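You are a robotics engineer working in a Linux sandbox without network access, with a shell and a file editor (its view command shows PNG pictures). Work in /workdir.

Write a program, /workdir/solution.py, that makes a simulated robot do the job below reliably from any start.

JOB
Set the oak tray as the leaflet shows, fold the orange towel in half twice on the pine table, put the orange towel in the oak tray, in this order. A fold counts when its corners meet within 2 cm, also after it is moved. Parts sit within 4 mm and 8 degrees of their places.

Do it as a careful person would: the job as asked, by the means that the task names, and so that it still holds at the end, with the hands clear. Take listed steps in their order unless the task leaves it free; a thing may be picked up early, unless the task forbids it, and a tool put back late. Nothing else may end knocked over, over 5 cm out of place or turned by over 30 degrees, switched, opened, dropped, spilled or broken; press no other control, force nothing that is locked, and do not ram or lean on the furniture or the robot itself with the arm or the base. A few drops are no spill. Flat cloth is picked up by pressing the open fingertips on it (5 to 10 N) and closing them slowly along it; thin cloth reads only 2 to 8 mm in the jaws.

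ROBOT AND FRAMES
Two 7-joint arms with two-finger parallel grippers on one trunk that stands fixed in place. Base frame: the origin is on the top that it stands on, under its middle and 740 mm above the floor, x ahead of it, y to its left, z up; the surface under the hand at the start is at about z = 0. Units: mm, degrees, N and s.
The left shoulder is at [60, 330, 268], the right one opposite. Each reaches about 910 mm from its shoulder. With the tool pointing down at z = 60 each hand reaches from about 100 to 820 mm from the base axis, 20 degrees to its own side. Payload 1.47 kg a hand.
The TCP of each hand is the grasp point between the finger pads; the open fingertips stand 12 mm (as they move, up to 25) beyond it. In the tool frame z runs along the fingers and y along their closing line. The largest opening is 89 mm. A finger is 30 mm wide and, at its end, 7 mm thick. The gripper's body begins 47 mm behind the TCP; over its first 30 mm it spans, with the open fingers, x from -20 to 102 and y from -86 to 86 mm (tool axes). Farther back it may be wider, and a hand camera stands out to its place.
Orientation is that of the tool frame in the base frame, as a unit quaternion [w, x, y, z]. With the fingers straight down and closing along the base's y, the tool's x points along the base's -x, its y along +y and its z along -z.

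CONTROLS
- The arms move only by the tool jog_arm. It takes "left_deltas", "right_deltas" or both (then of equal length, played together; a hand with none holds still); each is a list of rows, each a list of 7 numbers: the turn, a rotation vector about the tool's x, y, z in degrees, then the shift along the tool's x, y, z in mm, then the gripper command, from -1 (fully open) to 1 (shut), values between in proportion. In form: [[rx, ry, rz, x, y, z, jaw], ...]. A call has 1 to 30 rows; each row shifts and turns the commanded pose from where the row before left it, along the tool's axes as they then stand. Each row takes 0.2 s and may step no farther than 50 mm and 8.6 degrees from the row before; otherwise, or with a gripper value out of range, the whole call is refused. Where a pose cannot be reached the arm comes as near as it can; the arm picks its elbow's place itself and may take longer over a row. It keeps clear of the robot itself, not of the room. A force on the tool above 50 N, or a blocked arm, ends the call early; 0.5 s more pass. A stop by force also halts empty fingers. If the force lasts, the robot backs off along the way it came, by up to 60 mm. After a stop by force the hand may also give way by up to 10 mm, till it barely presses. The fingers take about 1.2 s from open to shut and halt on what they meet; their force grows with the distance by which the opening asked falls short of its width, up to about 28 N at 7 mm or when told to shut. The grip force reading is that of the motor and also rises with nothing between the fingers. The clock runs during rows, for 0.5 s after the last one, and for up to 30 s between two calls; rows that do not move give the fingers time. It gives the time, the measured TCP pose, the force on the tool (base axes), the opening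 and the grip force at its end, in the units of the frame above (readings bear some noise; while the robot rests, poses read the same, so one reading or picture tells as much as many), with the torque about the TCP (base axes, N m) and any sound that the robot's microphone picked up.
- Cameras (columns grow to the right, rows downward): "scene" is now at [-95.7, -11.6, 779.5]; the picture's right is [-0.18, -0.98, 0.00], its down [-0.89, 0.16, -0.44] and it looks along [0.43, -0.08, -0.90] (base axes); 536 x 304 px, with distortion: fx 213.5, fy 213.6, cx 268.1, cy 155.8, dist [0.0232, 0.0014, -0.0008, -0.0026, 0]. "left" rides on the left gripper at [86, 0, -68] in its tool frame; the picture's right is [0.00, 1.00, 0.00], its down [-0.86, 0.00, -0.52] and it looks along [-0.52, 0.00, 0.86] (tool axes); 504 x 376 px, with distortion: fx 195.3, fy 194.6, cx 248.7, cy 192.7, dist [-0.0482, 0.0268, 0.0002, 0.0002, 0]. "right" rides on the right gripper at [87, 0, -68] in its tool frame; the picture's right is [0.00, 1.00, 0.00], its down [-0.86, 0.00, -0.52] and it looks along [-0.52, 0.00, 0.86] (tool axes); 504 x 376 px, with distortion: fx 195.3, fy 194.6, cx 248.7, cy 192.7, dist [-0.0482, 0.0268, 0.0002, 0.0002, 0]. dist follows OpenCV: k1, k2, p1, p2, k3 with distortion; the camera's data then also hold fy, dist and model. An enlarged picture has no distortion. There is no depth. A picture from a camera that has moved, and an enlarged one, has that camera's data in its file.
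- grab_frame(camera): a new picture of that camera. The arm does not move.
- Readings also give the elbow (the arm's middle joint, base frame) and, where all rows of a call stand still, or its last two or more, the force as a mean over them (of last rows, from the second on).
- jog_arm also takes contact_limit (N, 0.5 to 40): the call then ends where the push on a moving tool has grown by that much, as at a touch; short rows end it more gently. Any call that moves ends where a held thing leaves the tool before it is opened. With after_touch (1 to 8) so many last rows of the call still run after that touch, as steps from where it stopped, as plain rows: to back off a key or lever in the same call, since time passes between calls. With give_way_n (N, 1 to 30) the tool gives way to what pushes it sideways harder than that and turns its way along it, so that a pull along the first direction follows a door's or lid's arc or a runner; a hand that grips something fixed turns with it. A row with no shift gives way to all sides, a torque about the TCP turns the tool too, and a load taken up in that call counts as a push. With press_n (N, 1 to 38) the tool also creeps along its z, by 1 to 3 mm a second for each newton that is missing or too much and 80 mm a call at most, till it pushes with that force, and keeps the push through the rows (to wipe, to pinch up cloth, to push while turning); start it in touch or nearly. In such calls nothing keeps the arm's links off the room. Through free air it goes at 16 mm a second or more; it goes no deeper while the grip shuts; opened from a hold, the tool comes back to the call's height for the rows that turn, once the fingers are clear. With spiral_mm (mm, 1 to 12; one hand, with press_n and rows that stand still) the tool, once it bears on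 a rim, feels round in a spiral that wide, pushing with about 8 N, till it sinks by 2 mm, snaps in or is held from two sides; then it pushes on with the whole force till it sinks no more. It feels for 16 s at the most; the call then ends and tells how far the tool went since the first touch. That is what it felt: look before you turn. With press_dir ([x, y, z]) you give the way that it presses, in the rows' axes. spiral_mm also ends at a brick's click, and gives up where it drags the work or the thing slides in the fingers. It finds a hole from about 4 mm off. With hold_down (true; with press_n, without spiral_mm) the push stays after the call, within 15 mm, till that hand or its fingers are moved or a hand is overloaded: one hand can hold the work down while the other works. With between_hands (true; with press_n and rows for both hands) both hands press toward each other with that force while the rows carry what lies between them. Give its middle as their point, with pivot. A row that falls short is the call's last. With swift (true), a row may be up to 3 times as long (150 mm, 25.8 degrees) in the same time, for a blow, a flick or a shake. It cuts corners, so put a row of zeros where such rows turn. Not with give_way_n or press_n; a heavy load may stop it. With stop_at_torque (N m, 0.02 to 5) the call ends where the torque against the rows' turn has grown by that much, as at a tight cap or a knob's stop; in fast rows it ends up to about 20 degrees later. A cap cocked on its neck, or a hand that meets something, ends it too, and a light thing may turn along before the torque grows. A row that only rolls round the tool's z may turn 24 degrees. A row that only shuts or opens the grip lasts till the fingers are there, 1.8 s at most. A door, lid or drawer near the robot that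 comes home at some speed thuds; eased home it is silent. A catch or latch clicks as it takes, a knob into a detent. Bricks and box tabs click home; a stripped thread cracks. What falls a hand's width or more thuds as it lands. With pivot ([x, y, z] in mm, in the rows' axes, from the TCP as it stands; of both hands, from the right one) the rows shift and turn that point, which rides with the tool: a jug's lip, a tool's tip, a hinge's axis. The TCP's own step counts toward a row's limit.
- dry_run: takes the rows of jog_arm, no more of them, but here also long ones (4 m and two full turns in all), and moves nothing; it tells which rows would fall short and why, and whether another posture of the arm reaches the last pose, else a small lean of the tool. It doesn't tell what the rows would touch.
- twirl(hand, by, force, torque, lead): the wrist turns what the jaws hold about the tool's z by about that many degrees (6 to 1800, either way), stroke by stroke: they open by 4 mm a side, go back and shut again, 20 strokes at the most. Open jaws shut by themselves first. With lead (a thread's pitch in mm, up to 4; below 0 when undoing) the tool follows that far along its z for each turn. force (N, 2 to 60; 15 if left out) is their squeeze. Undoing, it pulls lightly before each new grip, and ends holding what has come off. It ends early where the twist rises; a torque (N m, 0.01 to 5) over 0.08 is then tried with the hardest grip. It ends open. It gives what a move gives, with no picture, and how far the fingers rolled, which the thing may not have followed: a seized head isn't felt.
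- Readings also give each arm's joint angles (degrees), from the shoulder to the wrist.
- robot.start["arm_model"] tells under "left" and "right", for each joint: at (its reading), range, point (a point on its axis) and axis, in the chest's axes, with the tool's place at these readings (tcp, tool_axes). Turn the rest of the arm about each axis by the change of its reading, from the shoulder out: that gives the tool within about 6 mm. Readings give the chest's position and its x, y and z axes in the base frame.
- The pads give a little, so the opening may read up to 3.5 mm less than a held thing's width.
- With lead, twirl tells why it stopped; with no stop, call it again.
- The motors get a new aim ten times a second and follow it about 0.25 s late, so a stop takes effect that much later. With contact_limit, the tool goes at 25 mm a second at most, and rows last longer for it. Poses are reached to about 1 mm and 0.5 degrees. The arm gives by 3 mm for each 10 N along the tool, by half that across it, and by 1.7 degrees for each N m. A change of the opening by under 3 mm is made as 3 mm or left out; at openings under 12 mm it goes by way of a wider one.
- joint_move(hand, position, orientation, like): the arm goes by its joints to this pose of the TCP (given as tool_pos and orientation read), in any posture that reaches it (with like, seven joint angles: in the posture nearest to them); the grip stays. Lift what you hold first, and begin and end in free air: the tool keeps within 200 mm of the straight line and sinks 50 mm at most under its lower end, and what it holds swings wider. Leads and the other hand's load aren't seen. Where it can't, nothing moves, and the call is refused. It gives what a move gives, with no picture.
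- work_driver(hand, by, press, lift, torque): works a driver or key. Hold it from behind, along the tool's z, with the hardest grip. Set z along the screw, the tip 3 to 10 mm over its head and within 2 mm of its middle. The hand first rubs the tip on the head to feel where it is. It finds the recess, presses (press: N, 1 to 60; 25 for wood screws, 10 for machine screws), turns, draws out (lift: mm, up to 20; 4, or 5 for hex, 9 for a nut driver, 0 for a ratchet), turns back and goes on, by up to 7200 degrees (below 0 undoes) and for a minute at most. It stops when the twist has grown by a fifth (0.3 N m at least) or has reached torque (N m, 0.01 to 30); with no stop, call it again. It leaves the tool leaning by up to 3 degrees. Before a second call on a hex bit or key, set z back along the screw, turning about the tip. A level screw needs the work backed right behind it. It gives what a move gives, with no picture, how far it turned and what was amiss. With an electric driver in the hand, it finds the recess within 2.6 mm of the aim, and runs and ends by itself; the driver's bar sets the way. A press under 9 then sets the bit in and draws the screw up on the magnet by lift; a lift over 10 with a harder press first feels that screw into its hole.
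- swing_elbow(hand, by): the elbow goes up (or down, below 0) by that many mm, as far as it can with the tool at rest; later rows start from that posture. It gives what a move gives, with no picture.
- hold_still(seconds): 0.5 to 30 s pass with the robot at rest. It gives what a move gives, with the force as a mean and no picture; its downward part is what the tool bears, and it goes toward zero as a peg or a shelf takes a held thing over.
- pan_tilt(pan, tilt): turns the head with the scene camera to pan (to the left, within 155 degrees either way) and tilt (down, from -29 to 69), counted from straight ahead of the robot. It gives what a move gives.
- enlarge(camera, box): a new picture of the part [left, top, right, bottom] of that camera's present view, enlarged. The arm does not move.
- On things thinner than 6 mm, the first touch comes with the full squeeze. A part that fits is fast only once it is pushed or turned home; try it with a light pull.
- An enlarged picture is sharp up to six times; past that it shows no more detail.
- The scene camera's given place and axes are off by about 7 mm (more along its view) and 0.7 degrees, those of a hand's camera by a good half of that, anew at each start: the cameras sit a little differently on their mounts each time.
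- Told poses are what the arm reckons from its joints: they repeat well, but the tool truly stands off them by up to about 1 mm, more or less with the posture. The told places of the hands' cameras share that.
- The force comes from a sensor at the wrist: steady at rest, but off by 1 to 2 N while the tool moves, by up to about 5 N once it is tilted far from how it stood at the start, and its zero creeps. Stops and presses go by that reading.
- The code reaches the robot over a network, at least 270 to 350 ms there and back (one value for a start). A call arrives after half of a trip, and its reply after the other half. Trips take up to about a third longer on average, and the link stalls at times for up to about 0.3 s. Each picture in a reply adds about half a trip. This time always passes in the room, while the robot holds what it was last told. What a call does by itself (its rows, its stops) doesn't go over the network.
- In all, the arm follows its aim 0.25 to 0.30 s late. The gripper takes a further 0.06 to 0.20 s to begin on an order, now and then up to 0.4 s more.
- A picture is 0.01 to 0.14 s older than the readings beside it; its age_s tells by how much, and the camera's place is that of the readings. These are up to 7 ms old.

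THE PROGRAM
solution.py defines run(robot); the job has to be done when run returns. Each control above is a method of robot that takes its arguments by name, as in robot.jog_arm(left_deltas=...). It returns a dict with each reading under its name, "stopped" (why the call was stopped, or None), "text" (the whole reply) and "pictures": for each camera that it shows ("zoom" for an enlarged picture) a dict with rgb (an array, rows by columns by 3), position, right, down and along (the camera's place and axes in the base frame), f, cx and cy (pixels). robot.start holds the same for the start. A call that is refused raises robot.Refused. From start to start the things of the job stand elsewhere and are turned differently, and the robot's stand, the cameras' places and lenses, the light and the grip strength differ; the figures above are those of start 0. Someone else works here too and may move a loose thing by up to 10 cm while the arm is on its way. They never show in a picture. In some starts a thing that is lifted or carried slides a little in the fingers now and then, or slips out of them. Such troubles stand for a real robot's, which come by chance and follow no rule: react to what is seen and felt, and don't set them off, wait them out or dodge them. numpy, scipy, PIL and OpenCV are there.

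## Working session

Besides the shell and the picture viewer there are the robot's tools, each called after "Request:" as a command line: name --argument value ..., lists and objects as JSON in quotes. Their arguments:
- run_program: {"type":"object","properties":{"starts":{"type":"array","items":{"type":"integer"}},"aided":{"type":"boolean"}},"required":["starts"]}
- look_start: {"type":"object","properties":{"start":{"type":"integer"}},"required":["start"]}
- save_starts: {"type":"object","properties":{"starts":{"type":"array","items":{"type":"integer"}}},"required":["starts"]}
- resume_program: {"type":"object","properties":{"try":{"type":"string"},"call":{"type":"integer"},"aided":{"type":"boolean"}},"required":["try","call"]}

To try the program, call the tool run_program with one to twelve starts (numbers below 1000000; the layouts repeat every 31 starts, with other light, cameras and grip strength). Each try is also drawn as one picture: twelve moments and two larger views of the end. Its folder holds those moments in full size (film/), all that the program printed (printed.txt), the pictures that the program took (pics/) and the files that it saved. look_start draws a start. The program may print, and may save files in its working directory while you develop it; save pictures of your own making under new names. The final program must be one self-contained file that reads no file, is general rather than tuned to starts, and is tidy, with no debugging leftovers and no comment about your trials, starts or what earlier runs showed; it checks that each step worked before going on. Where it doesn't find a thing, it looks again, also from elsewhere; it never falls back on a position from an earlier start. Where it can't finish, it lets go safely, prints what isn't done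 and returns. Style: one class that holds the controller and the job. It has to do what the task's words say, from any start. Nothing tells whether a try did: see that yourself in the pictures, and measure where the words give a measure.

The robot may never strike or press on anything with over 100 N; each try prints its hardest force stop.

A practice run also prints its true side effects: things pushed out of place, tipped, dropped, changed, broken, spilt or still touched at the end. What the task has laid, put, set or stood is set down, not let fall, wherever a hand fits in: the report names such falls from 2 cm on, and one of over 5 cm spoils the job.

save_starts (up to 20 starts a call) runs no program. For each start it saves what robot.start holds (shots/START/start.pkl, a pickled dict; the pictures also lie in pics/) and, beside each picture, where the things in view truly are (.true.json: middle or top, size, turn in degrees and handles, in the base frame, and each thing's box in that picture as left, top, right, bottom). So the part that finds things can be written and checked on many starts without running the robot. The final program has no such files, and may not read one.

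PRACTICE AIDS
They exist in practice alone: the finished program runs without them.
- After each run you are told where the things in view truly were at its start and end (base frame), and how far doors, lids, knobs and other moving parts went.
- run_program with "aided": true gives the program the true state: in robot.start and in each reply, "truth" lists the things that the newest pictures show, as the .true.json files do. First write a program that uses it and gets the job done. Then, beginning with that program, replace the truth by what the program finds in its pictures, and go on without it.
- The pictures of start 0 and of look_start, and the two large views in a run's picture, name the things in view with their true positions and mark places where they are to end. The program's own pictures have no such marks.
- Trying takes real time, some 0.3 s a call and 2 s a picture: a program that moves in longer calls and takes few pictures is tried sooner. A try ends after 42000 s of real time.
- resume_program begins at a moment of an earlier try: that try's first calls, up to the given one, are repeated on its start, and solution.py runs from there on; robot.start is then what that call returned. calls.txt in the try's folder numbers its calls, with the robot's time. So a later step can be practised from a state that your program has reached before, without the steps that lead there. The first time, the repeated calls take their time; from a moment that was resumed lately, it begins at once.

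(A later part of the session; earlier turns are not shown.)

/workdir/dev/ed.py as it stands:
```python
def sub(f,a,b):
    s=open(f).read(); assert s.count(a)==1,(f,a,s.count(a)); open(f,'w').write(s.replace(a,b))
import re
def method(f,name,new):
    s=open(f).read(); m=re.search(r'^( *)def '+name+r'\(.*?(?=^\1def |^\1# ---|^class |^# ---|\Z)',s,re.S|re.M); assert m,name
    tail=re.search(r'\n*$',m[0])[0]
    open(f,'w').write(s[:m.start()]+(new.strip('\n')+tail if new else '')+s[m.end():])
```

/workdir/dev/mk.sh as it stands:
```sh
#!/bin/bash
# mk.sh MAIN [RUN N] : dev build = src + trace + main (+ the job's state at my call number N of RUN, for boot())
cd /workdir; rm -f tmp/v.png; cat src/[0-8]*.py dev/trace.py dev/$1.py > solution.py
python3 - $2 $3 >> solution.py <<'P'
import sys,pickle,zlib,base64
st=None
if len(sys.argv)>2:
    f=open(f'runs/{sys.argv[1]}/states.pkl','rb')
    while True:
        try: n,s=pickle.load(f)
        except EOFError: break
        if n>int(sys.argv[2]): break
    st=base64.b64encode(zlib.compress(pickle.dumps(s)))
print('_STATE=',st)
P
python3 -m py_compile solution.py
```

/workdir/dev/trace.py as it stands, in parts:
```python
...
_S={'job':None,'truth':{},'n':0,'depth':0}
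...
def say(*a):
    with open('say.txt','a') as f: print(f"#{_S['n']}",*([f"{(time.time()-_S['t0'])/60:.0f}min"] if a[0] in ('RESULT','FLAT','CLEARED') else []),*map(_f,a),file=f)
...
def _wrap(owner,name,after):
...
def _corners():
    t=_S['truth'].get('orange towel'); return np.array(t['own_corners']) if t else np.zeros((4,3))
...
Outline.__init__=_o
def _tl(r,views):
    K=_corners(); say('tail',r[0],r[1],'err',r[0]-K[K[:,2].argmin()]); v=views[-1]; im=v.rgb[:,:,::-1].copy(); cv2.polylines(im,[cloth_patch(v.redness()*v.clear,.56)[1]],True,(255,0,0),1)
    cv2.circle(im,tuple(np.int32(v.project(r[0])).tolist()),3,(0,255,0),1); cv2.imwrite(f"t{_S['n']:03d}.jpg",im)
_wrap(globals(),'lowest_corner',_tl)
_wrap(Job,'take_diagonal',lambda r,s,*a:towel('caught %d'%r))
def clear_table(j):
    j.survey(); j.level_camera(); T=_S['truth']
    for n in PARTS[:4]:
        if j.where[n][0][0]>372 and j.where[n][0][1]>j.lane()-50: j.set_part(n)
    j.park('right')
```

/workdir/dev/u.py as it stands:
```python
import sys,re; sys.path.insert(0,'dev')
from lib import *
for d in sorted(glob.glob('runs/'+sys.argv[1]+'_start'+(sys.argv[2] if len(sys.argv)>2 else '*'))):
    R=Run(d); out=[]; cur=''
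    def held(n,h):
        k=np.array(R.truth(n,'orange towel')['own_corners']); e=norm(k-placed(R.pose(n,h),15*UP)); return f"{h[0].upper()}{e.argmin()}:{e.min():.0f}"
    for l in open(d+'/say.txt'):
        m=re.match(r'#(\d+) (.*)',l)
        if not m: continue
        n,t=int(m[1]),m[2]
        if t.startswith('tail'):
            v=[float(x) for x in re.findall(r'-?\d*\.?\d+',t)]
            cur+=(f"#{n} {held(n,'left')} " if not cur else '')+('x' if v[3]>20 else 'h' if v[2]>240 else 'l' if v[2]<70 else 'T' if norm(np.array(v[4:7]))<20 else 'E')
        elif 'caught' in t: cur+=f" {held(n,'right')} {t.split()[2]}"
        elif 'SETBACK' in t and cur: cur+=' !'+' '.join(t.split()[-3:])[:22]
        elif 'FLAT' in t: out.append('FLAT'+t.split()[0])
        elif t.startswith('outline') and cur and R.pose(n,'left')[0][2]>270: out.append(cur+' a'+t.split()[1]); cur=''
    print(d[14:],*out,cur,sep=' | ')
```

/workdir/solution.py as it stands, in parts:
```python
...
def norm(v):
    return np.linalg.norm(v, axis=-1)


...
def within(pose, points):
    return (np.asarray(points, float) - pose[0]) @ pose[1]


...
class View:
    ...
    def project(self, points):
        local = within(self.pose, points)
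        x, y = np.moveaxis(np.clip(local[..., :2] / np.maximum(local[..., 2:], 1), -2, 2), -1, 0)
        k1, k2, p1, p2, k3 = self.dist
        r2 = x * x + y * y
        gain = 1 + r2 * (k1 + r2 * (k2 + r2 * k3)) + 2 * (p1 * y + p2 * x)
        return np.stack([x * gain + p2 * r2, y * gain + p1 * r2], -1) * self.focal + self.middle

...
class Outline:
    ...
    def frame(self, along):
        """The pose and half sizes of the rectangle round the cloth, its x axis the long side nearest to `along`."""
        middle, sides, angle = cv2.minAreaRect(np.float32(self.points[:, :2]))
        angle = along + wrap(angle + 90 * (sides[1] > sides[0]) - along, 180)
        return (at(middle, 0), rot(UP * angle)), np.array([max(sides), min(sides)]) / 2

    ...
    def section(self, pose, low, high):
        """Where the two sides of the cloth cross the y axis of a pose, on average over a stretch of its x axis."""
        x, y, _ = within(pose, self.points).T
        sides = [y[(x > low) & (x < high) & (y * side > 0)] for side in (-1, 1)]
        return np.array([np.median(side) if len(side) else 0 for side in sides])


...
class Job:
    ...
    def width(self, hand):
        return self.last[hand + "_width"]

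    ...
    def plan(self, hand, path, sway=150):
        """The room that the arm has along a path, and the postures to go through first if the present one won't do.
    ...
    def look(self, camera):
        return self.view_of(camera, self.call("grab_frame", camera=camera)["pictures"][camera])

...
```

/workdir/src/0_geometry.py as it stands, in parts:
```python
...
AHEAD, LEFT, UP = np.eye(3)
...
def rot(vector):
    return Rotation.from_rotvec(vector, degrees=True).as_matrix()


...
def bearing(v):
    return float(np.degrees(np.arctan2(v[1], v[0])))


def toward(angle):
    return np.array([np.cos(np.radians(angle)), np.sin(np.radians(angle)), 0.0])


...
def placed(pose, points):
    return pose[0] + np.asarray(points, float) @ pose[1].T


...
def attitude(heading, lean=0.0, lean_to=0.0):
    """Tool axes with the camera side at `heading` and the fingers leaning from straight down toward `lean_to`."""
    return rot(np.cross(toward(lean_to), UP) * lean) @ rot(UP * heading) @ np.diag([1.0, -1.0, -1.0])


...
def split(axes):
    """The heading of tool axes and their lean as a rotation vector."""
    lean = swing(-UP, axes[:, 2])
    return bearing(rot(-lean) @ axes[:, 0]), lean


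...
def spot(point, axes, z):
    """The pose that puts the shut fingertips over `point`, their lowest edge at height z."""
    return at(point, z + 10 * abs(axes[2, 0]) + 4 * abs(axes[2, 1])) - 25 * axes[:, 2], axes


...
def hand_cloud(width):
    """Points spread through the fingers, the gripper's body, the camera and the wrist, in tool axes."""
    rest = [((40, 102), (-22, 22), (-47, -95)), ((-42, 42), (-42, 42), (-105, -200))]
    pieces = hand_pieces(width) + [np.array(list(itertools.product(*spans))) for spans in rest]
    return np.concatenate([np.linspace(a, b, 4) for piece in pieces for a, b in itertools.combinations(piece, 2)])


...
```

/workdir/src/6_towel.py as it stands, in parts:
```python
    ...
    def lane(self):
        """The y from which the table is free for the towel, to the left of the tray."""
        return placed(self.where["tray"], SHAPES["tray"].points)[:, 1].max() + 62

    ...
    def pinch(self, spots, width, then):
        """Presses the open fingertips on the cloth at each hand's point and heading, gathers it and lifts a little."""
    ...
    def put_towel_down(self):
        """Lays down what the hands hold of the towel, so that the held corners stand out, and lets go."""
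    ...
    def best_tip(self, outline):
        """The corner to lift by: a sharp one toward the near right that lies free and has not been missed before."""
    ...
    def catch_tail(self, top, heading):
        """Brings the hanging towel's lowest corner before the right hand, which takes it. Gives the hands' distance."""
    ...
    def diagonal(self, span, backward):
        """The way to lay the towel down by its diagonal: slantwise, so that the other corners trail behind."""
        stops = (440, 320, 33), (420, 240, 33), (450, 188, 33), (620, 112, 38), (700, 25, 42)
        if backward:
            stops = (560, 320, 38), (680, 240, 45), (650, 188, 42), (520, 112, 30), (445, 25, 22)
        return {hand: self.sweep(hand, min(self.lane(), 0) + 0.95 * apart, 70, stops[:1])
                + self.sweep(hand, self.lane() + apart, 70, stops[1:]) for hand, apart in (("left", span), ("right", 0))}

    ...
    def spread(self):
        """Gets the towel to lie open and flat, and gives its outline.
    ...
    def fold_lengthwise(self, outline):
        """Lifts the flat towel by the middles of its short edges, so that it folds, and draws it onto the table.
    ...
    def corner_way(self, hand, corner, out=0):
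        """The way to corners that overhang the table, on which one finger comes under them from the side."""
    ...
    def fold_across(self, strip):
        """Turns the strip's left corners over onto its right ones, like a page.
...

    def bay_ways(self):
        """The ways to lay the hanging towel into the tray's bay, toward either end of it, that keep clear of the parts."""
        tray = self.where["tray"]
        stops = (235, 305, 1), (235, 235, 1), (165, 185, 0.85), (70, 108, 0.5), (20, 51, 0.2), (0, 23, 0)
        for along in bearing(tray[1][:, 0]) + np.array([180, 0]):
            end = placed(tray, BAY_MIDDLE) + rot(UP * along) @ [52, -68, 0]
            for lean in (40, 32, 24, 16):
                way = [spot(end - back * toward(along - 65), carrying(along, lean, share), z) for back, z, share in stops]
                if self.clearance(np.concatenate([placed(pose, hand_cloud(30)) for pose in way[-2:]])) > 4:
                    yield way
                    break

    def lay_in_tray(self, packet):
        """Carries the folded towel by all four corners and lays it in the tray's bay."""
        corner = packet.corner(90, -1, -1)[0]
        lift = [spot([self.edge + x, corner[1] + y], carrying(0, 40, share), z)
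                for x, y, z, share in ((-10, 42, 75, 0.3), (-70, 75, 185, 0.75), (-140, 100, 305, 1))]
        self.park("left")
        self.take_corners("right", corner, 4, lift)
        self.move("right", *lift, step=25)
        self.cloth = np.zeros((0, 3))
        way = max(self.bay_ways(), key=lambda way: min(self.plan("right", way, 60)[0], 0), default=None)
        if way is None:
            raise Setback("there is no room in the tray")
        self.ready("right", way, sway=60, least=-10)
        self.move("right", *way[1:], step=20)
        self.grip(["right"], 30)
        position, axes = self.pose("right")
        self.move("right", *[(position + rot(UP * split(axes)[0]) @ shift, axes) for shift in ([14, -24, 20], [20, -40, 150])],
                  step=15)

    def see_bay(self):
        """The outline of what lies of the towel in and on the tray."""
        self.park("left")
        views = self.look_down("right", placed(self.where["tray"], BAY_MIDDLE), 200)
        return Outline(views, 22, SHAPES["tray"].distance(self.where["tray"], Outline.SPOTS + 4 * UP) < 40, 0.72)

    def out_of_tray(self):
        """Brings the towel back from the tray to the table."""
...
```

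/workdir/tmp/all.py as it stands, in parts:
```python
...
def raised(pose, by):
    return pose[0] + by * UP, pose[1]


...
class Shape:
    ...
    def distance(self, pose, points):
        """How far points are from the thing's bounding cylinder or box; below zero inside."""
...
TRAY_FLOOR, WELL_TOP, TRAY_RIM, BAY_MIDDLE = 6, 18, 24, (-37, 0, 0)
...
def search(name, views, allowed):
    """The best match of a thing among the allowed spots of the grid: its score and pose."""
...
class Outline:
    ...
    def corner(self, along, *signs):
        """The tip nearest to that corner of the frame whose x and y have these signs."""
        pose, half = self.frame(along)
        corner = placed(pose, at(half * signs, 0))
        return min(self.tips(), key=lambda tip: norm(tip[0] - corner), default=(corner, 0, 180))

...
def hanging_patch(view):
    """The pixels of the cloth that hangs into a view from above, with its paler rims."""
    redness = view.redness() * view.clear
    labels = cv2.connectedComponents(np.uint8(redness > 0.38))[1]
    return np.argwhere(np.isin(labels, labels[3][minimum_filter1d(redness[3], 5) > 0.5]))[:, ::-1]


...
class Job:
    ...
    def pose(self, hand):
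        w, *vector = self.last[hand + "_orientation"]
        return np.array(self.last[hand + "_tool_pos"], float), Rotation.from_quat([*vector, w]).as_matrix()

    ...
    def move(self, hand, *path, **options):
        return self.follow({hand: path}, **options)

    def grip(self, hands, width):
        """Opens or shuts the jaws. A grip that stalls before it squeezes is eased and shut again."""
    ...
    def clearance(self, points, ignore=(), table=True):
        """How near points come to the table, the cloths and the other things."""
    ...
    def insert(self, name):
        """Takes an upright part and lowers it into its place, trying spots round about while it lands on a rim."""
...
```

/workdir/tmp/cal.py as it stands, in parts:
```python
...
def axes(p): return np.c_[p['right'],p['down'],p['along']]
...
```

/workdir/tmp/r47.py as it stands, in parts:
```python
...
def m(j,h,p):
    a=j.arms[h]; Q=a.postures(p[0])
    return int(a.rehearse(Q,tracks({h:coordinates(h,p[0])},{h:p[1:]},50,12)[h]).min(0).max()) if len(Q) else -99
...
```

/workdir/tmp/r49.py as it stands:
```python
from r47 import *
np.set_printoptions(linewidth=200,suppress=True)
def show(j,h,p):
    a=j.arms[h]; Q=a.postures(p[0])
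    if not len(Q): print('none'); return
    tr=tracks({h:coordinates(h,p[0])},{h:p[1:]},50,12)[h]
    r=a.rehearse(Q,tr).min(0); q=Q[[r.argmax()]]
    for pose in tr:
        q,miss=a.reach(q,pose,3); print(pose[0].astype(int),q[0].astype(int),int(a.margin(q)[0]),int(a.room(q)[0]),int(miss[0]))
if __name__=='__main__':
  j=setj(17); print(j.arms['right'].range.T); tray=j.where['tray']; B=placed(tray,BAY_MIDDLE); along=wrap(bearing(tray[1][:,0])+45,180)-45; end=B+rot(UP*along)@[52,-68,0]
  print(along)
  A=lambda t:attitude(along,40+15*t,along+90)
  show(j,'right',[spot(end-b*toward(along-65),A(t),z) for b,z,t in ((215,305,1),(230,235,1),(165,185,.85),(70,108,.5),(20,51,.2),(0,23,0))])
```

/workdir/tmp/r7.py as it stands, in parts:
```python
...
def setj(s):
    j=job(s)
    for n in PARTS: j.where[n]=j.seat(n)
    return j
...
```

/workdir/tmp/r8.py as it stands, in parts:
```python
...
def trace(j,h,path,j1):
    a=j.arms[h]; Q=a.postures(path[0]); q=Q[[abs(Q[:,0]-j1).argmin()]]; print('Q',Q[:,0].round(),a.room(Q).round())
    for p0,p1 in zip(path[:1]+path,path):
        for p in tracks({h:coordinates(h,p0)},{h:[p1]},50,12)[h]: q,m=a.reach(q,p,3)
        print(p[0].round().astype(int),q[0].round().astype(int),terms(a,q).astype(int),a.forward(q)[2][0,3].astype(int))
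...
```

```bash
cd /workdir; cat > tmp/e1.py <<'E'
import sys; sys.path.insert(0,'dev')
from ed import *
method('src/0_geometry.py','carrying','''
def carrying(along, lean):
    """Tool axes that hold the folded towel by its corners, its short edge at `along` and its diagonal downward."""
    return rot(toward(along + 25) * lean) @ attitude(along + 25, 33, along + 25)
''')
method('src/6_towel.py','bay_ways','''
    def bay_ways(self):
        """The ways to lay the hanging towel into the tray's bay, toward either end of it, that keep clear of the parts."""
        tray = self.where["tray"]
        stops = (215, 305), (230, 235), (165, 185), (70, 108), (20, 51), (0, 23)
        for lean, along in itertools.product((28, 20, 12), bearing(tray[1][:, 0]) + np.array([180, 0])):
            end = placed(tray, BAY_MIDDLE) + rot(UP * along) @ [52, -68, 0]
            way = [spot(end - back * toward(along - 63), carrying(along, lean if z < 120 else 28), z) for back, z in stops]
            if self.clearance(np.concatenate([placed(pose, hand_cloud(30)) for pose in way[-2:]])) > 4:
                yield way
''')
sub('src/6_towel.py','''        lift = [spot([self.edge + x, corner[1] + y], carrying(0, 40, share), z)
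                for x, y, z, share in ((-10, 42, 75, 0.3), (-70, 75, 185, 0.75), (-140, 100, 305, 1))]
''','''        lift = [spot([self.edge + x, corner[1] + y], carrying(0, lean), z)
                for x, y, z, lean in ((-10, 42, 75, 35), (-70, 75, 185, 25), (-140, 100, 305, 20))]
''')
sub('src/6_towel.py','''self.move("right", *[(position + rot(UP * split(axes)[0]) @ shift, axes) for shift in ([14, -24, 20], [20, -40, 150])],
                  step=15)''','''self.move("right", *[(position - back * axes[:, 2] + z * UP, axes) for back, z in ((32, 0), (45, 120))], step=15)''')
E
python3 tmp/e1.py; cd tmp; cat > r53.py <<'E'
from r49 import *
for s in range(31):
  j=setj(s); j.edge=740; y=max(40,j.lane()-34)-14
  cw=j.corner_way('right',[767,y]); lift=[spot([j.edge + x, y + dy], carrying(0, lean), z) for x, dy, z, lean in ((-10, 42, 75, 35), (-70, 75, 185, 25), (-140, 100, 305, 20))]
  print(s,m(j,'right',cw),m(j,'right',cw+lift),[m(j,'right',w) for w in j.bay_ways()],end=' | ')
E
python3 r53.py; python3 -c "
from r49 import *
print(carrying(0,28).round(2), attitude(0,40,90).round(2))"
```

```text
0 3 3 [3, -32, 12, 24, 21, 35] | 1 3 3 [32, -99, 34, -99, 35, -99] | 2 3 3 [6, -51, 15, 5, 23, 22] | 3 3 3 [27, -99, 27, -99, 27, -99] | 4 3 3 [2, -50, 12, 4, 20, 21] | 5 3 3 [0, -32, 11, 3, 16, 20] | 6 3 3 [2, -39, 11, -32, 19, 16] | 7 3 3 [1, -31, 10, 18, 19, 28] | 8 3 3 [4, -34, 10, 17, 12, 28] | 9 3 3 [31, -99, 33, -99, 34, -99] | 10 3 3 [3, -28, 12, 20, 21, 30] | 11 3 3 [4, -34, 13, 10, 21, 24] | 12 3 3 [0, -47, 10, -3, 17, 19] | 13 3 3 [12, -48, 20, -2, 27, 23] | 14 3 3 [10, -42, 18, -26, 26, 17] | 15 3 3 [0, -32, 11, 19, 18, 30] | 16 3 3 [13, -56, 21, -32, 29, 23] | 17 2 2 [0, -43, 10, -25, 14, 14] | 18 3 3 [2, -35, 11, 2, 19, 18] | 19 3 3 [0, -57, 10, -32, 17, 14] | 20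 3 3 [0, -25, 11, 14, 17, 26] | 21 3 3 [-2, -32, 11, 15, 16, 26] | 22 3 3 [-46, 2, -8, 8, 13, 8] | 23 3 3 [-38, 10, 5, 19, 21, 26] | 24 3 3 [0, -45, 11, 0, 17, 21] | 25 3 3 [5, -50, 14, 4, 22, 21] | 26 3 3 [20, -45, 28, -26, 34, 26] | 27 1 1 [-68, -1, -32, 1, 3, 1] | 28 3 3 [3, -47, 12, 0, 20, 21] | 29 3 3 [-311, 30, -313, 32, -316, 36] | 30 3 3 [4, -47, 13, -1, 21, 23] | [[ 0.9  0.4  0.3]
 [ 0.1 -0.8  0.6]
 [ 0.5 -0.5 -0.7]] [[ 1.   0.   0. ]
 [-0.  -0.8  0.6]
 [ 0.  -0.6 -0.8]]
```

```bash
cd /workdir; cat > tmp/e2.py <<'E'
import sys; sys.path.insert(0,'dev')
from ed import *
sub('src/6_towel.py','min(self.plan("right", way, 60)[0], 0), default=None)','min(self.plan("right", way, 60)[0], 4), default=None)')
s=open('dev/trace.py').read()
a=s.index('def _tl('); b=s.index("_wrap(globals(),'lowest_corner'")
s=s[:a]+'''def _tl(r,views):
    K=_corners(); ims=[]; low=K[K[:,2].argmin()]
    say('tail',r,'true',low)
    for v in views:
        im=v.rgb[:,:,::-1].copy(); p=hanging_patch(v); im[p[:,1],p[:,0],0]=160
        if r is not None: cv2.circle(im,tuple(np.int32(np.clip(v.project(r),-9,999)).tolist()),3,(0,255,0),1)
        ims.append(im)
    cv2.imwrite(f"t{_S['n']:03d}.jpg",np.hstack(ims))
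'''+s[b:]
open('dev/trace.py','w').write(s)
s=open('dev/u.py').read()
a=s.index("            cur+=(f\"#{n}"); b=s.index("        elif 'caught'")
s=s[:a]+'''            cur+=(f"#{n} {held(n,'left')} " if not cur else '')+('x' if len(v)<6 else 'h' if v[2]>205 else 'l' if v[2]<90 else 'T' if norm(np.array(v[:3])-v[3:])<20 else 'E')
'''+s[b:]
open('dev/u.py','w').write(s)
E
python3 tmp/e2.py; cat > dev/m_t.py <<'E'
_S['max']=8; _S['cap']=70
def fine(j,tag,*more):
    k=_corners()[_S['order']]
    if tag=='fold1': say('RESULT',tag,(k[1]-k[0])[:2].round(),(k[3]-k[2])[:2].round(),'over',k[:,0].round()-740,*more)
    else: d=max(norm((a-b)[:2]) for a in k for b in k); say('RESULT',tag,int(d),(k-k[0])[1:,:2].round().astype(int),*more); return d
def _after_grip(r,j,hs,w):
    if _S.get('tag') and w==0: j.look(list(hs)[0])
    if _S.get('tag')=='3' and w==0: fine(j,'gripped',j.width('right'))
_wrap(Job,'grip',_after_grip)
_mv=Job.move
def _m(j,h,*p,**k):
    r=_mv(j,h,*p,**k)
    if _S.get('tag') and 'contact_limit' in k: j.look(h)
    return r
Job.move=_m
@guarded
def run(robot):
    j = Job(robot); clear_table(j); say('CLEARED',j.edge,j.lane())
    for cycle in range(5):
        try:
            o=j.spread(); k=_corners(); far=np.argsort(k[:,0])[2:].tolist(); _S['order']=sorted(range(4),key=lambda i:(k[i,1]>k[:,1].mean(),i in far)); say('FLAT')
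            o=j.fold_lengthwise(o); f,(l,b)=o.frame(90); fine(j,'fold1',np.ptp(o.section(f,-l,-.6*l)),np.ptp(o.section(f,.6*l,l)))
            _S['tag']='2'; o=j.fold_across(o); _S['tag']=''
            if fine(j,'fold2',2*o.frame(90)[1])>32: continue
            _S['tag']='3'; j.lay_in_tray(o); _S['tag']=''; o=j.see_bay()
            fine(j,'end',2*o.frame(90)[1],within(j.where['tray'],_S['truth']['orange towel']['corners'])[:,:2].astype(int)-BAY_MIDDLE[:2])
            j.out_of_tray(); j.cloth=np.array([[570,j.lane()+100,0]])
        except Setback:
            _S['tag']=''; j.put_towel_down()
E
dev/mk.sh m_t; python3 -m pyflakes solution.py 2>&1 | head
```

```text
python3.13: No module named pyflakes
```

```bash
cd /workdir; sed 's/j = Job(robot); clear_table(j);/j = boot(robot);/; s/_S\[.cap.\]=70/_S["cap"]=22/' dev/m_t.py > dev/m_b.py; cat dev/x.sh; dev/mk.sh m_b 073_start47 118; tail -c 200 solution.py | head -c 100
```

```text
#!/bin/bash
# x.sh RUN N 'dict'
cd /workdir; dev/mk.sh m_x $1 $2; echo "V=$3" >> solution.py
fOXW9+85nf7ZCvD33daP7+/Bau1a/8lVl3yz8X5esNF15kTphvEuRrZ3yD+eOqV7m+rWkyn7n1XLN87d91g3np+umF95wQ7jrdaW
```

Request:
resume_program --try "073_start47" --call 118 --aided true

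```text
start 47: the program ran to its end; ended at 751 s after 217 calls; force stops 0; side effects: wt towel is still touched; picture: runs/079_start47/film.png
truly, at the start (base frame, mm): oak tray middle [582.0, -255.0, 12.0], turned 91.0 degrees; teal miniature middle [423.0, 7.0, 36.0], turned -96.0 degrees; pink miniature middle [333.0, 54.0, 44.0], turned -152.0 degrees; yellow miniature middle [345.0, -65.0, 44.0], turned 90.0 degrees; stoneware crock middle [345.0, -130.0, 31.0], turned 90.0 degrees; wide cork middle [320.0, -196.0, 19.0], turned 46.0 degrees; china dish middle [345.0, -337.0, 20.0], turned 90.0 degrees; olive soap tablet middle [329.0, -265.0, 19.0], turned 177.0 degrees; orange towel middle [552.0, 164.0, 21.0], its own corners [[523.0, 225.0, 3.0], [465.0, 90.0, 15.0], [652.0, 141.0, 3.0], [525.0, 237.0, 65.0]], 30% lying open; pine table top [340.0, -110.0, 0.0], turned -90.0 degrees; oak tray top [583.0, -293.0, 6.0], turned 91.0 degrees; toiletries board middle [345.0, -150.0, 4.0], turned 90.0 degrees; oak tray leaflet middle [165.0, -34.0, 133.0], turned 89.0 degrees
truly, at the end (base frame, mm): oak tray middle [582.0, -255.0, 12.0], turned 91.0 degrees; teal miniature middle [552.0, -165.0, 42.0], turned -95.0 degrees; pink miniature middle [333.0, 54.0, 44.0], turned -152.0 degrees; yellow miniature middle [345.0, -65.0, 44.0], turned 91.0 degrees; stoneware crock middle [345.0, -130.0, 31.0], turned 90.0 degrees; wide cork middle [320.0, -196.0, 19.0], turned 46.0 degrees; china dish middle [345.0, -337.0, 20.0], turned 90.0 degrees; olive soap tablet middle [329.0, -265.0, 19.0], turned 177.0 degrees; orange towel middle [537.0, -2.0, 382.0], its own corners [[541.0, 39.0, 568.0], [606.0, 28.0, 218.0], [626.0,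 2.0, 214.0], [542.0, 34.0, 555.0]], 10% lying open; pine table top [340.0, -110.0, 0.0], turned -90.0 degrees; oak tray top [583.0, -293.0, 6.0], turned 91.0 degrees; yellow t-shirt middle [606.0, -542.0, 31.0], its own corners (two of the hem, then the upper outer ends) [[574.0, -553.0, 9.0], [600.0, -560.0, 1.0], [664.0, -628.0, 1.0], [579.0, -442.0, 2.0]], the middle of its top edge [649.0, -525.0, 2.0], 22% lying open; toiletries board middle [345.0, -150.0, 4.0], turned 90.0 degrees
Trying again: the hands do not hold opposite corners
Trying again: the hands do not hold opposite corners
Trying again: the hands do not hold opposite corners
```

```bash
cd /workdir; grep -v "TOWEL\|touch" runs/079*/say.txt | cut -c1-200
```

```text
#3 0min CLEARED 740 -57
#7 outline 1051 [393,285] 1.1 [580,119] 91 tips [[62,2,[1.7,.44]],[93,3,[-2.9,.62]],[96,0,[-4.2,.53]],[100,1,[-4.3,1.6]]]
#7 0min FLAT
#14 grip [l,4.3,27.9] [r,4.3,27.2]
#19 outline 165 [136,132] .69 [669,358] .00 tips [[85,1,[90,-89]],[90,1,[6.2,-.91]],[96,2,[171,.65]],[119,2,[46,75]]]
#20 outline 191 [157,134] .76 [671,98] 90 tips [[92,3,[121,91]],[97,0,[2.3,1.6]],[102,3,[176,-28.7]],[122,3,[46,-70]]]
#28 outline 523 [411,137] .98 [697,226] 89 tips [[43,2,[93,59]],[97,3,[92,-90]],[101,2,[1.6,-3.4]],[113,3,[-5.5,-9.5]]]
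#28 3min RESULT fold1 [3.0,-3.0] [6.0,1.0] over [18.0,21.0,16.0,22.0] 123 117
#28 TIGHT left 5.5 ([685,466,156] y-0 t136)
#36 grip [l,4.8,27.8]
#44 outline 271 [200,144] 1.0 [700,118] 84 tips [[94,2,[90,-86]],[101,1,[-3.3,-.51]],[101,3,[127,131]],[109,2,[209,-55]]]
#44 4min RESULT fold2 15 [[3,-3],[-9,1],[-4,-14]] [200,144]
#45 TIGHT right 5.3 ([685,-33,156] y-0 t136)
#52 grip [r,8.9,27.7]
#53 5min RESULT gripped 14 [[3,-3],[-6,-7],[-3,-14]] 8.9
#63 outline 249 [198,131] 1.1 [582,-294] 176 tips [[98,2,[211,-58]],[99,3,[125,134]],[99,2,[87,-84]],[104,1,[-4.9,-2.3]]]
#63 6min RESULT end 15 [[-1,0],[-1,11],[-13,8]] [198,131] [[59,-106],[71,87],[-52,107],[-74,-94]]
#67 grip [r,17.5,28.2]
#78 outline 222 [184,153] .83 [464,6.6] 76 tips [[33,0,[60,51]],[96,2,[.21,.74]],[98,2,[68,-57]],[103,1,[105,25.0]]]
#83 outline 190 [152,152] .97 [470,22.7] 166 tips [[99,3,[50,14.9]],[104,2,[-1.8,1.6]],[105,1,[103,25.0]],[106,2,[59,-67]]]
#83 TIGHT left 2.7 ([519,-52,117] y126 t156)
#88 grip [l,11.5,26.1]
#97 tail None true [516,39,423]
#103 tail None true [515,41,323]
#109 tail [566,-44,201] true [515,40,223]
#113 tail [566,-44,203] true [515,40,223]
#115 grip [r,4.3,28.3]
#115 SETBACK the hands do not hold opposite corners
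#127 outline 245 [230,149] .87 [472,29.8] 95 tips [[31,3,[114,59]],[86,3,[103,-59]],[97,3,[154,60]],[109,1,[10.9,2.8]]]
#131 outline 233 [201,147] .93 [457,30] 120 tips [[90,3,[72,-44]],[106,3,[93,-53]],[113,1,[12.3,6.5]],[114,3,[149,67]]]
#136 grip [l,6.5,23.5]
#145 tail [546,5.7,237] true [547,13.0,235]
#151 tail [562,-89,205] true [545,14.0,157]
#155 tail [565,-92,209] true [546,15.0,157]
#161 tail [566,-85,156] true [545,15.0,109]
#163 grip [r,11.3,28.3]
#163 SETBACK the hands do not hold opposite corners
#164 TIGHT right -2.1 ([563,-97,200] y81 t105)
#174 outline 322 [384,133] .87 [489,73] 92 tips [[43,3,[-24.0,.60]],[93,0,[5.7,17.7]],[94,2,[19.4,-11.6]],[102,1,[69,-73]]]
#180 grip [l,6.0,27.4]
#188 tail [566,-27.1,219] true [565,-27.0,218]
#194 tail [563,-32,164] true [565,-27.0,159]
#196 grip [r,4.3,28.0]
#196 SETBACK the hands do not hold opposite corners
#197 TIGHT right -7.3 ([561,-46,204] y81 t105)
#197 SETBACK the right arm has no room for that
#198 TIGHT right -.38 ([561,-46,206] y81 t104)
#209 outline 391 [391,136] 1.0 [535,124] 91 tips [[91,0,[-5.8,4.9]],[91,1,[27.7,29.9]],[95,3,[52,75]],[116,1,[62,18.4]]]
#215 grip [l,5.5,17.8]
#217 DEV STOP
```

```bash
cd /workdir; grep -h "grip \[l,[0-9.]*,[0-9.]*\]$" runs/073_start*/say.txt | wc -l; python3 - <<'E'
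import re,glob
out=[]
for d in sorted(glob.glob('runs/073_start*')):
    w=None
    for l in open(d+'/say.txt'):
        m=re.match(r'#\d+ grip \[l,([\d.]+),[\d.]+\]$',l.strip())
        if m: w=float(m[1])
        m=re.search(r'caught (\d+)',l)
        if m: out.append((w,int(m[1])))
print(sorted(out))
E
cat > tmp/e3.py <<'E'
import sys; sys.path.insert(0,'dev')
from ed import *
method('src/6_towel.py','take_diagonal','''
    def take_diagonal(self, outline):
        """Lifts the towel by a corner and catches the opposite one, which hangs lowest. Gives their distance.

        Where the corner is a stack of layers, a narrower pinch farther in takes the top one alone.
        """
        heading = -105
        top = np.array([535, max(self.lane() + 60, 40), 610]), attitude(heading, 35, -20)
        then = {"left": [top, *self.diagonal(450, False)["left"]]}
        point, inward, _ = self.best_tip(outline)
        self.missed.append(point)
        self.pinch({"left": (point + 3 * len(self.missed) * toward(inward), inward)}, 46, then)
        if self.width("left") > 5.2:
            self.grip(["left"], 50)
            self.pinch({"left": (point + 35 * toward(inward) + 12 * UP, inward)}, 34, then)
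        self.missed.clear()
        self.move("left", raised(self.pose("left"), 190), top, step=40)
        return self.catch_tail(top[0], heading)
''')
E
python3 tmp/e3.py; sed -i 's/>32: continue/>0: continue/' dev/m_b.py; dev/mk.sh m_b 073_start47 118
```

```text
146
[(2.0, 422), (2.4, 449), (2.5, 410), (2.5, 458), (2.8, 399), (2.8, 447), (2.8, 448), (2.9, 433), (2.9, 449), (2.9, 450), (2.9, 452), (3.0, 451), (3.1, 436), (3.1, 448), (3.1, 453), (3.2, 388), (3.2, 391), (3.2, 450), (3.2, 453), (3.5, 424), (3.5, 431), (3.5, 456), (3.5, 474), (3.6, 366), (3.6, 396), (3.6, 430), (3.6, 445), (3.7, 361), (3.7, 419), (3.8, 331), (3.8, 409), (3.8, 453), (4.0, 315), (4.0, 339), (4.0, 392), (4.0, 404), (4.0, 411), (4.0, 435), (4.1, 361), (4.1, 365), (4.1, 465), (4.3, 376), (4.3, 381), (4.3, 435), (4.3, 461), (4.4, 315), (4.4, 341), (4.4, 354), (4.4, 373), (4.4, 390), (4.4, 439), (4.4, 442), (4.5, 399), (4.5, 420), (4.8, 292), (4.8, 355), (4.8, 398), (4.8, 408), (4.8, 430), (5.2, 347), (5.2, 417), (5.2, 453), (5.3, 350), (5.5, 347), (5.5, 403), (5.6, 424), (5.6, 429), (5.9, 227), (6.4, 357), (6.4, 378), (6.4, 447), (6.5, 237), (6.7, 340), (6.7, 366), (6.8, 253), (6.8, 376), (7.1, 381), (8.4, 429), (8.7, 258), (8.8, 213), (10.0, 349), (10.8, 221), (11.2, 401)]
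```

Request:
resume_program --try "073_start47" --call 118 --aided true

```text
start 47: the program ran to its end; ended at 744 s after 223 calls; force stops 0; side effects: wt towel is still touched; picture: runs/080_start47/film.png
truly, at the start (base frame, mm): oak tray middle [582.0, -255.0, 12.0], turned 91.0 degrees; teal miniature middle [423.0, 7.0, 36.0], turned -96.0 degrees; pink miniature middle [333.0, 54.0, 44.0], turned -152.0 degrees; yellow miniature middle [345.0, -65.0, 44.0], turned 90.0 degrees; stoneware crock middle [345.0, -130.0, 31.0], turned 90.0 degrees; wide cork middle [320.0, -196.0, 19.0], turned 46.0 degrees; china dish middle [345.0, -337.0, 20.0], turned 90.0 degrees; olive soap tablet middle [329.0, -265.0, 19.0], turned 177.0 degrees; orange towel middle [552.0, 164.0, 21.0], its own corners [[523.0, 225.0, 3.0], [465.0, 90.0, 15.0], [652.0, 141.0, 3.0], [525.0, 237.0, 65.0]], 30% lying open; pine table top [340.0, -110.0, 0.0], turned -90.0 degrees; oak tray top [583.0, -293.0, 6.0], turned 91.0 degrees; toiletries board middle [345.0, -150.0, 4.0], turned 90.0 degrees; oak tray leaflet middle [165.0, -34.0, 133.0], turned 89.0 degrees
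truly, at the end (base frame, mm): oak tray middle [582.0, -255.0, 12.0], turned 91.0 degrees; teal miniature middle [552.0, -165.0, 42.0], turned -95.0 degrees; pink miniature middle [333.0, 54.0, 44.0], turned -152.0 degrees; yellow miniature middle [345.0, -65.0, 44.0], turned 91.0 degrees; stoneware crock middle [345.0, -130.0, 31.0], turned 90.0 degrees; wide cork middle [320.0, -196.0, 19.0], turned 46.0 degrees; china dish middle [345.0, -337.0, 20.0], turned 90.0 degrees; olive soap tablet middle [329.0, -265.0, 19.0], turned 177.0 degrees; orange towel middle [535.0, -6.0, 329.0], its own corners [[616.0, 57.0, 336.0], [492.0, -20.0, 105.0], [635.0, 69.0, 221.0], [530.0, 30.0, 565.0]], 14% lying open; pine table top [340.0, -110.0, 0.0], turned -90.0 degrees; oak tray top [583.0, -293.0, 6.0], turned 91.0 degrees; yellow t-shirt middle [606.0, -542.0, 31.0], its own corners (two of the hem, then the upper outer ends) [[574.0, -553.0, 9.0], [600.0, -560.0, 1.0], [664.0, -628.0, 1.0], [579.0, -442.0, 2.0]], the middle of its top edge [649.0, -525.0, 2.0], 22% lying open; toiletries board middle [345.0, -150.0, 4.0], turned 90.0 degrees
Trying again: the hands do not hold opposite corners
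Trying again: the jaws did not get the towel
Trying again: the jaws did not get the towel
Trying again: the hands do not hold opposite corners
```

```bash
cd /workdir; grep -v "TOWEL  \|touch" runs/080*/say.txt | sed -n '/fold2/,$p' | cut -c1-170
```

```text
#44 4min RESULT fold2 14 [[3,-3],[-5,2],[-1,-12]] [199,145]
#48 outline 283 [198,151] .78 [703,121] 86 tips [[91,2,[88,-89]],[99,1,[.84,5.3]],[100,2,[134,123]],[109,2,[212,-50]]]
#52 outline 278 [199,148] .76 [701,122] 85 tips [[91,2,[95,-84]],[98,1,[-1.2,4.9]],[101,2,[131,127]],[105,2,[213,-52]]]
#58 grip [l,4.3,28.5]
#66 tail None true [522,25.0,487]
#72 tail None true [524,28.0,387]
#78 tail [577,-23.4,208] true [523,27.0,287]
#84 tail [577,-21.3,169] true [524,26.0,247]
#86 grip [r,10.8,25.6]
#86 TOWEL caught 196 [[522,29,248],[500,24,255],[476,-8,288],[545,79,259]] .11 top 380 d [23,51,114,56,71,71]
#86 SETBACK the hands do not hold opposite corners
#97 outline 242 [193,187] 1.1 [437,9.4] 33 tips [[28,3,[-53,-91]],[95,2,[-55,86]],[96,3,[51,-39]],[100,0,[68,-76]]]
#101 outline 206 [188,135] 1.0 [462,26.2] 123 tips [[91,3,[52,-38]],[99,0,[77,-76]],[102,2,[89,85]],[131,0,[11.5,-20.7]]]
#105 grip [l,8.9,27.5]
#112 grip [l,.00,21.9]
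#113 SETBACK the jaws did not get the towel
#123 outline 245 [189,159] .79 [453,14.6] 123 tips [[98,0,[83,-68]],[102,3,[57,-40]],[108,0,[129,73]],[123,3,[34,-101]]]
#127 outline 235 [191,141] .91 [460,23.8] 122 tips [[97,3,[56,-38]],[97,0,[97,-65]],[100,3,[122,-58]],[118,1,[-12.9,-27.9]]]
#132 grip [l,7.7,25.6]
#140 grip [l,.00,22.0]
#141 SETBACK the jaws did not get the towel
#148 outline 262 [196,161] 1.0 [457,18.4] 118 tips [[86,2,[85,-81]],[92,1,[-4.8,-2.7]],[100,3,[52,-39]],[103,3,[144,-68]]]
#152 outline 248 [193,140] .96 [466,28.7] 115 tips [[78,1,[-1.4,-4.6]],[97,3,[50,-40]],[101,2,[88,-81]],[106,3,[123,-59]]]
#156 grip [l,7.9,26.0]
#164 grip [l,4.3,28.2]
#172 tail None true [559,81,336]
#178 tail [546,45,241] true [560,78,236]
#184 tail [566,36,175] true [560,79,155]
#188 tail [572,20.4,185] true [560,79,155]
#192 tail [563,77,157] true [560,79,155]
#198 tail [607,6.3,181] true [599,51,172]
#202 tail [606,2.8,184] true [599,52,172]
#204 grip [r,3.1,27.9]
#204 TOWEL caught 238 [[601,53,172],[566,88,210],[519,13,265],[607,7,179]] .15 top 427 d [62,104,123,46,130,95]
#204 SETBACK the hands do not hold opposite corners
#216 outline 343 [256,192] .79 [502,102] 105 tips [[70,3,[2.1,-10.0]],[97,2,[68,-85]],[104,1,[105,7.2]],[105,0,[46,19.2]]]
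#221 grip [l,2.4,28.0]
#223 DEV STOP
```

```bash
cd /workdir; cat > tmp/e4.py <<'E'
import sys; sys.path.insert(0,'dev')
from ed import *
method('src/6_towel.py','take_diagonal','''
    def take_diagonal(self, outline):
        """Lifts the towel by a corner and catches the opposite one, which hangs lowest. Gives their distance."""
        heading = -105
        top = np.array([535, max(self.lane() + 60, 40), 610]), attitude(heading, 35, -20)
        point, inward, _ = self.best_tip(outline)
        self.missed.append(point)
        self.pinch({"left": (point + 3 * len(self.missed) * toward(inward), inward)}, 46,
                   {"left": [top, *self.diagonal(450, False)["left"]]})
        self.missed.clear()
        self.move("left", raised(self.pose("left"), 190), top, step=40)
        return self.catch_tail(top[0], heading)
''')
E
python3 tmp/e4.py; dev/mk.sh m_t
```

```text
(no output)
```

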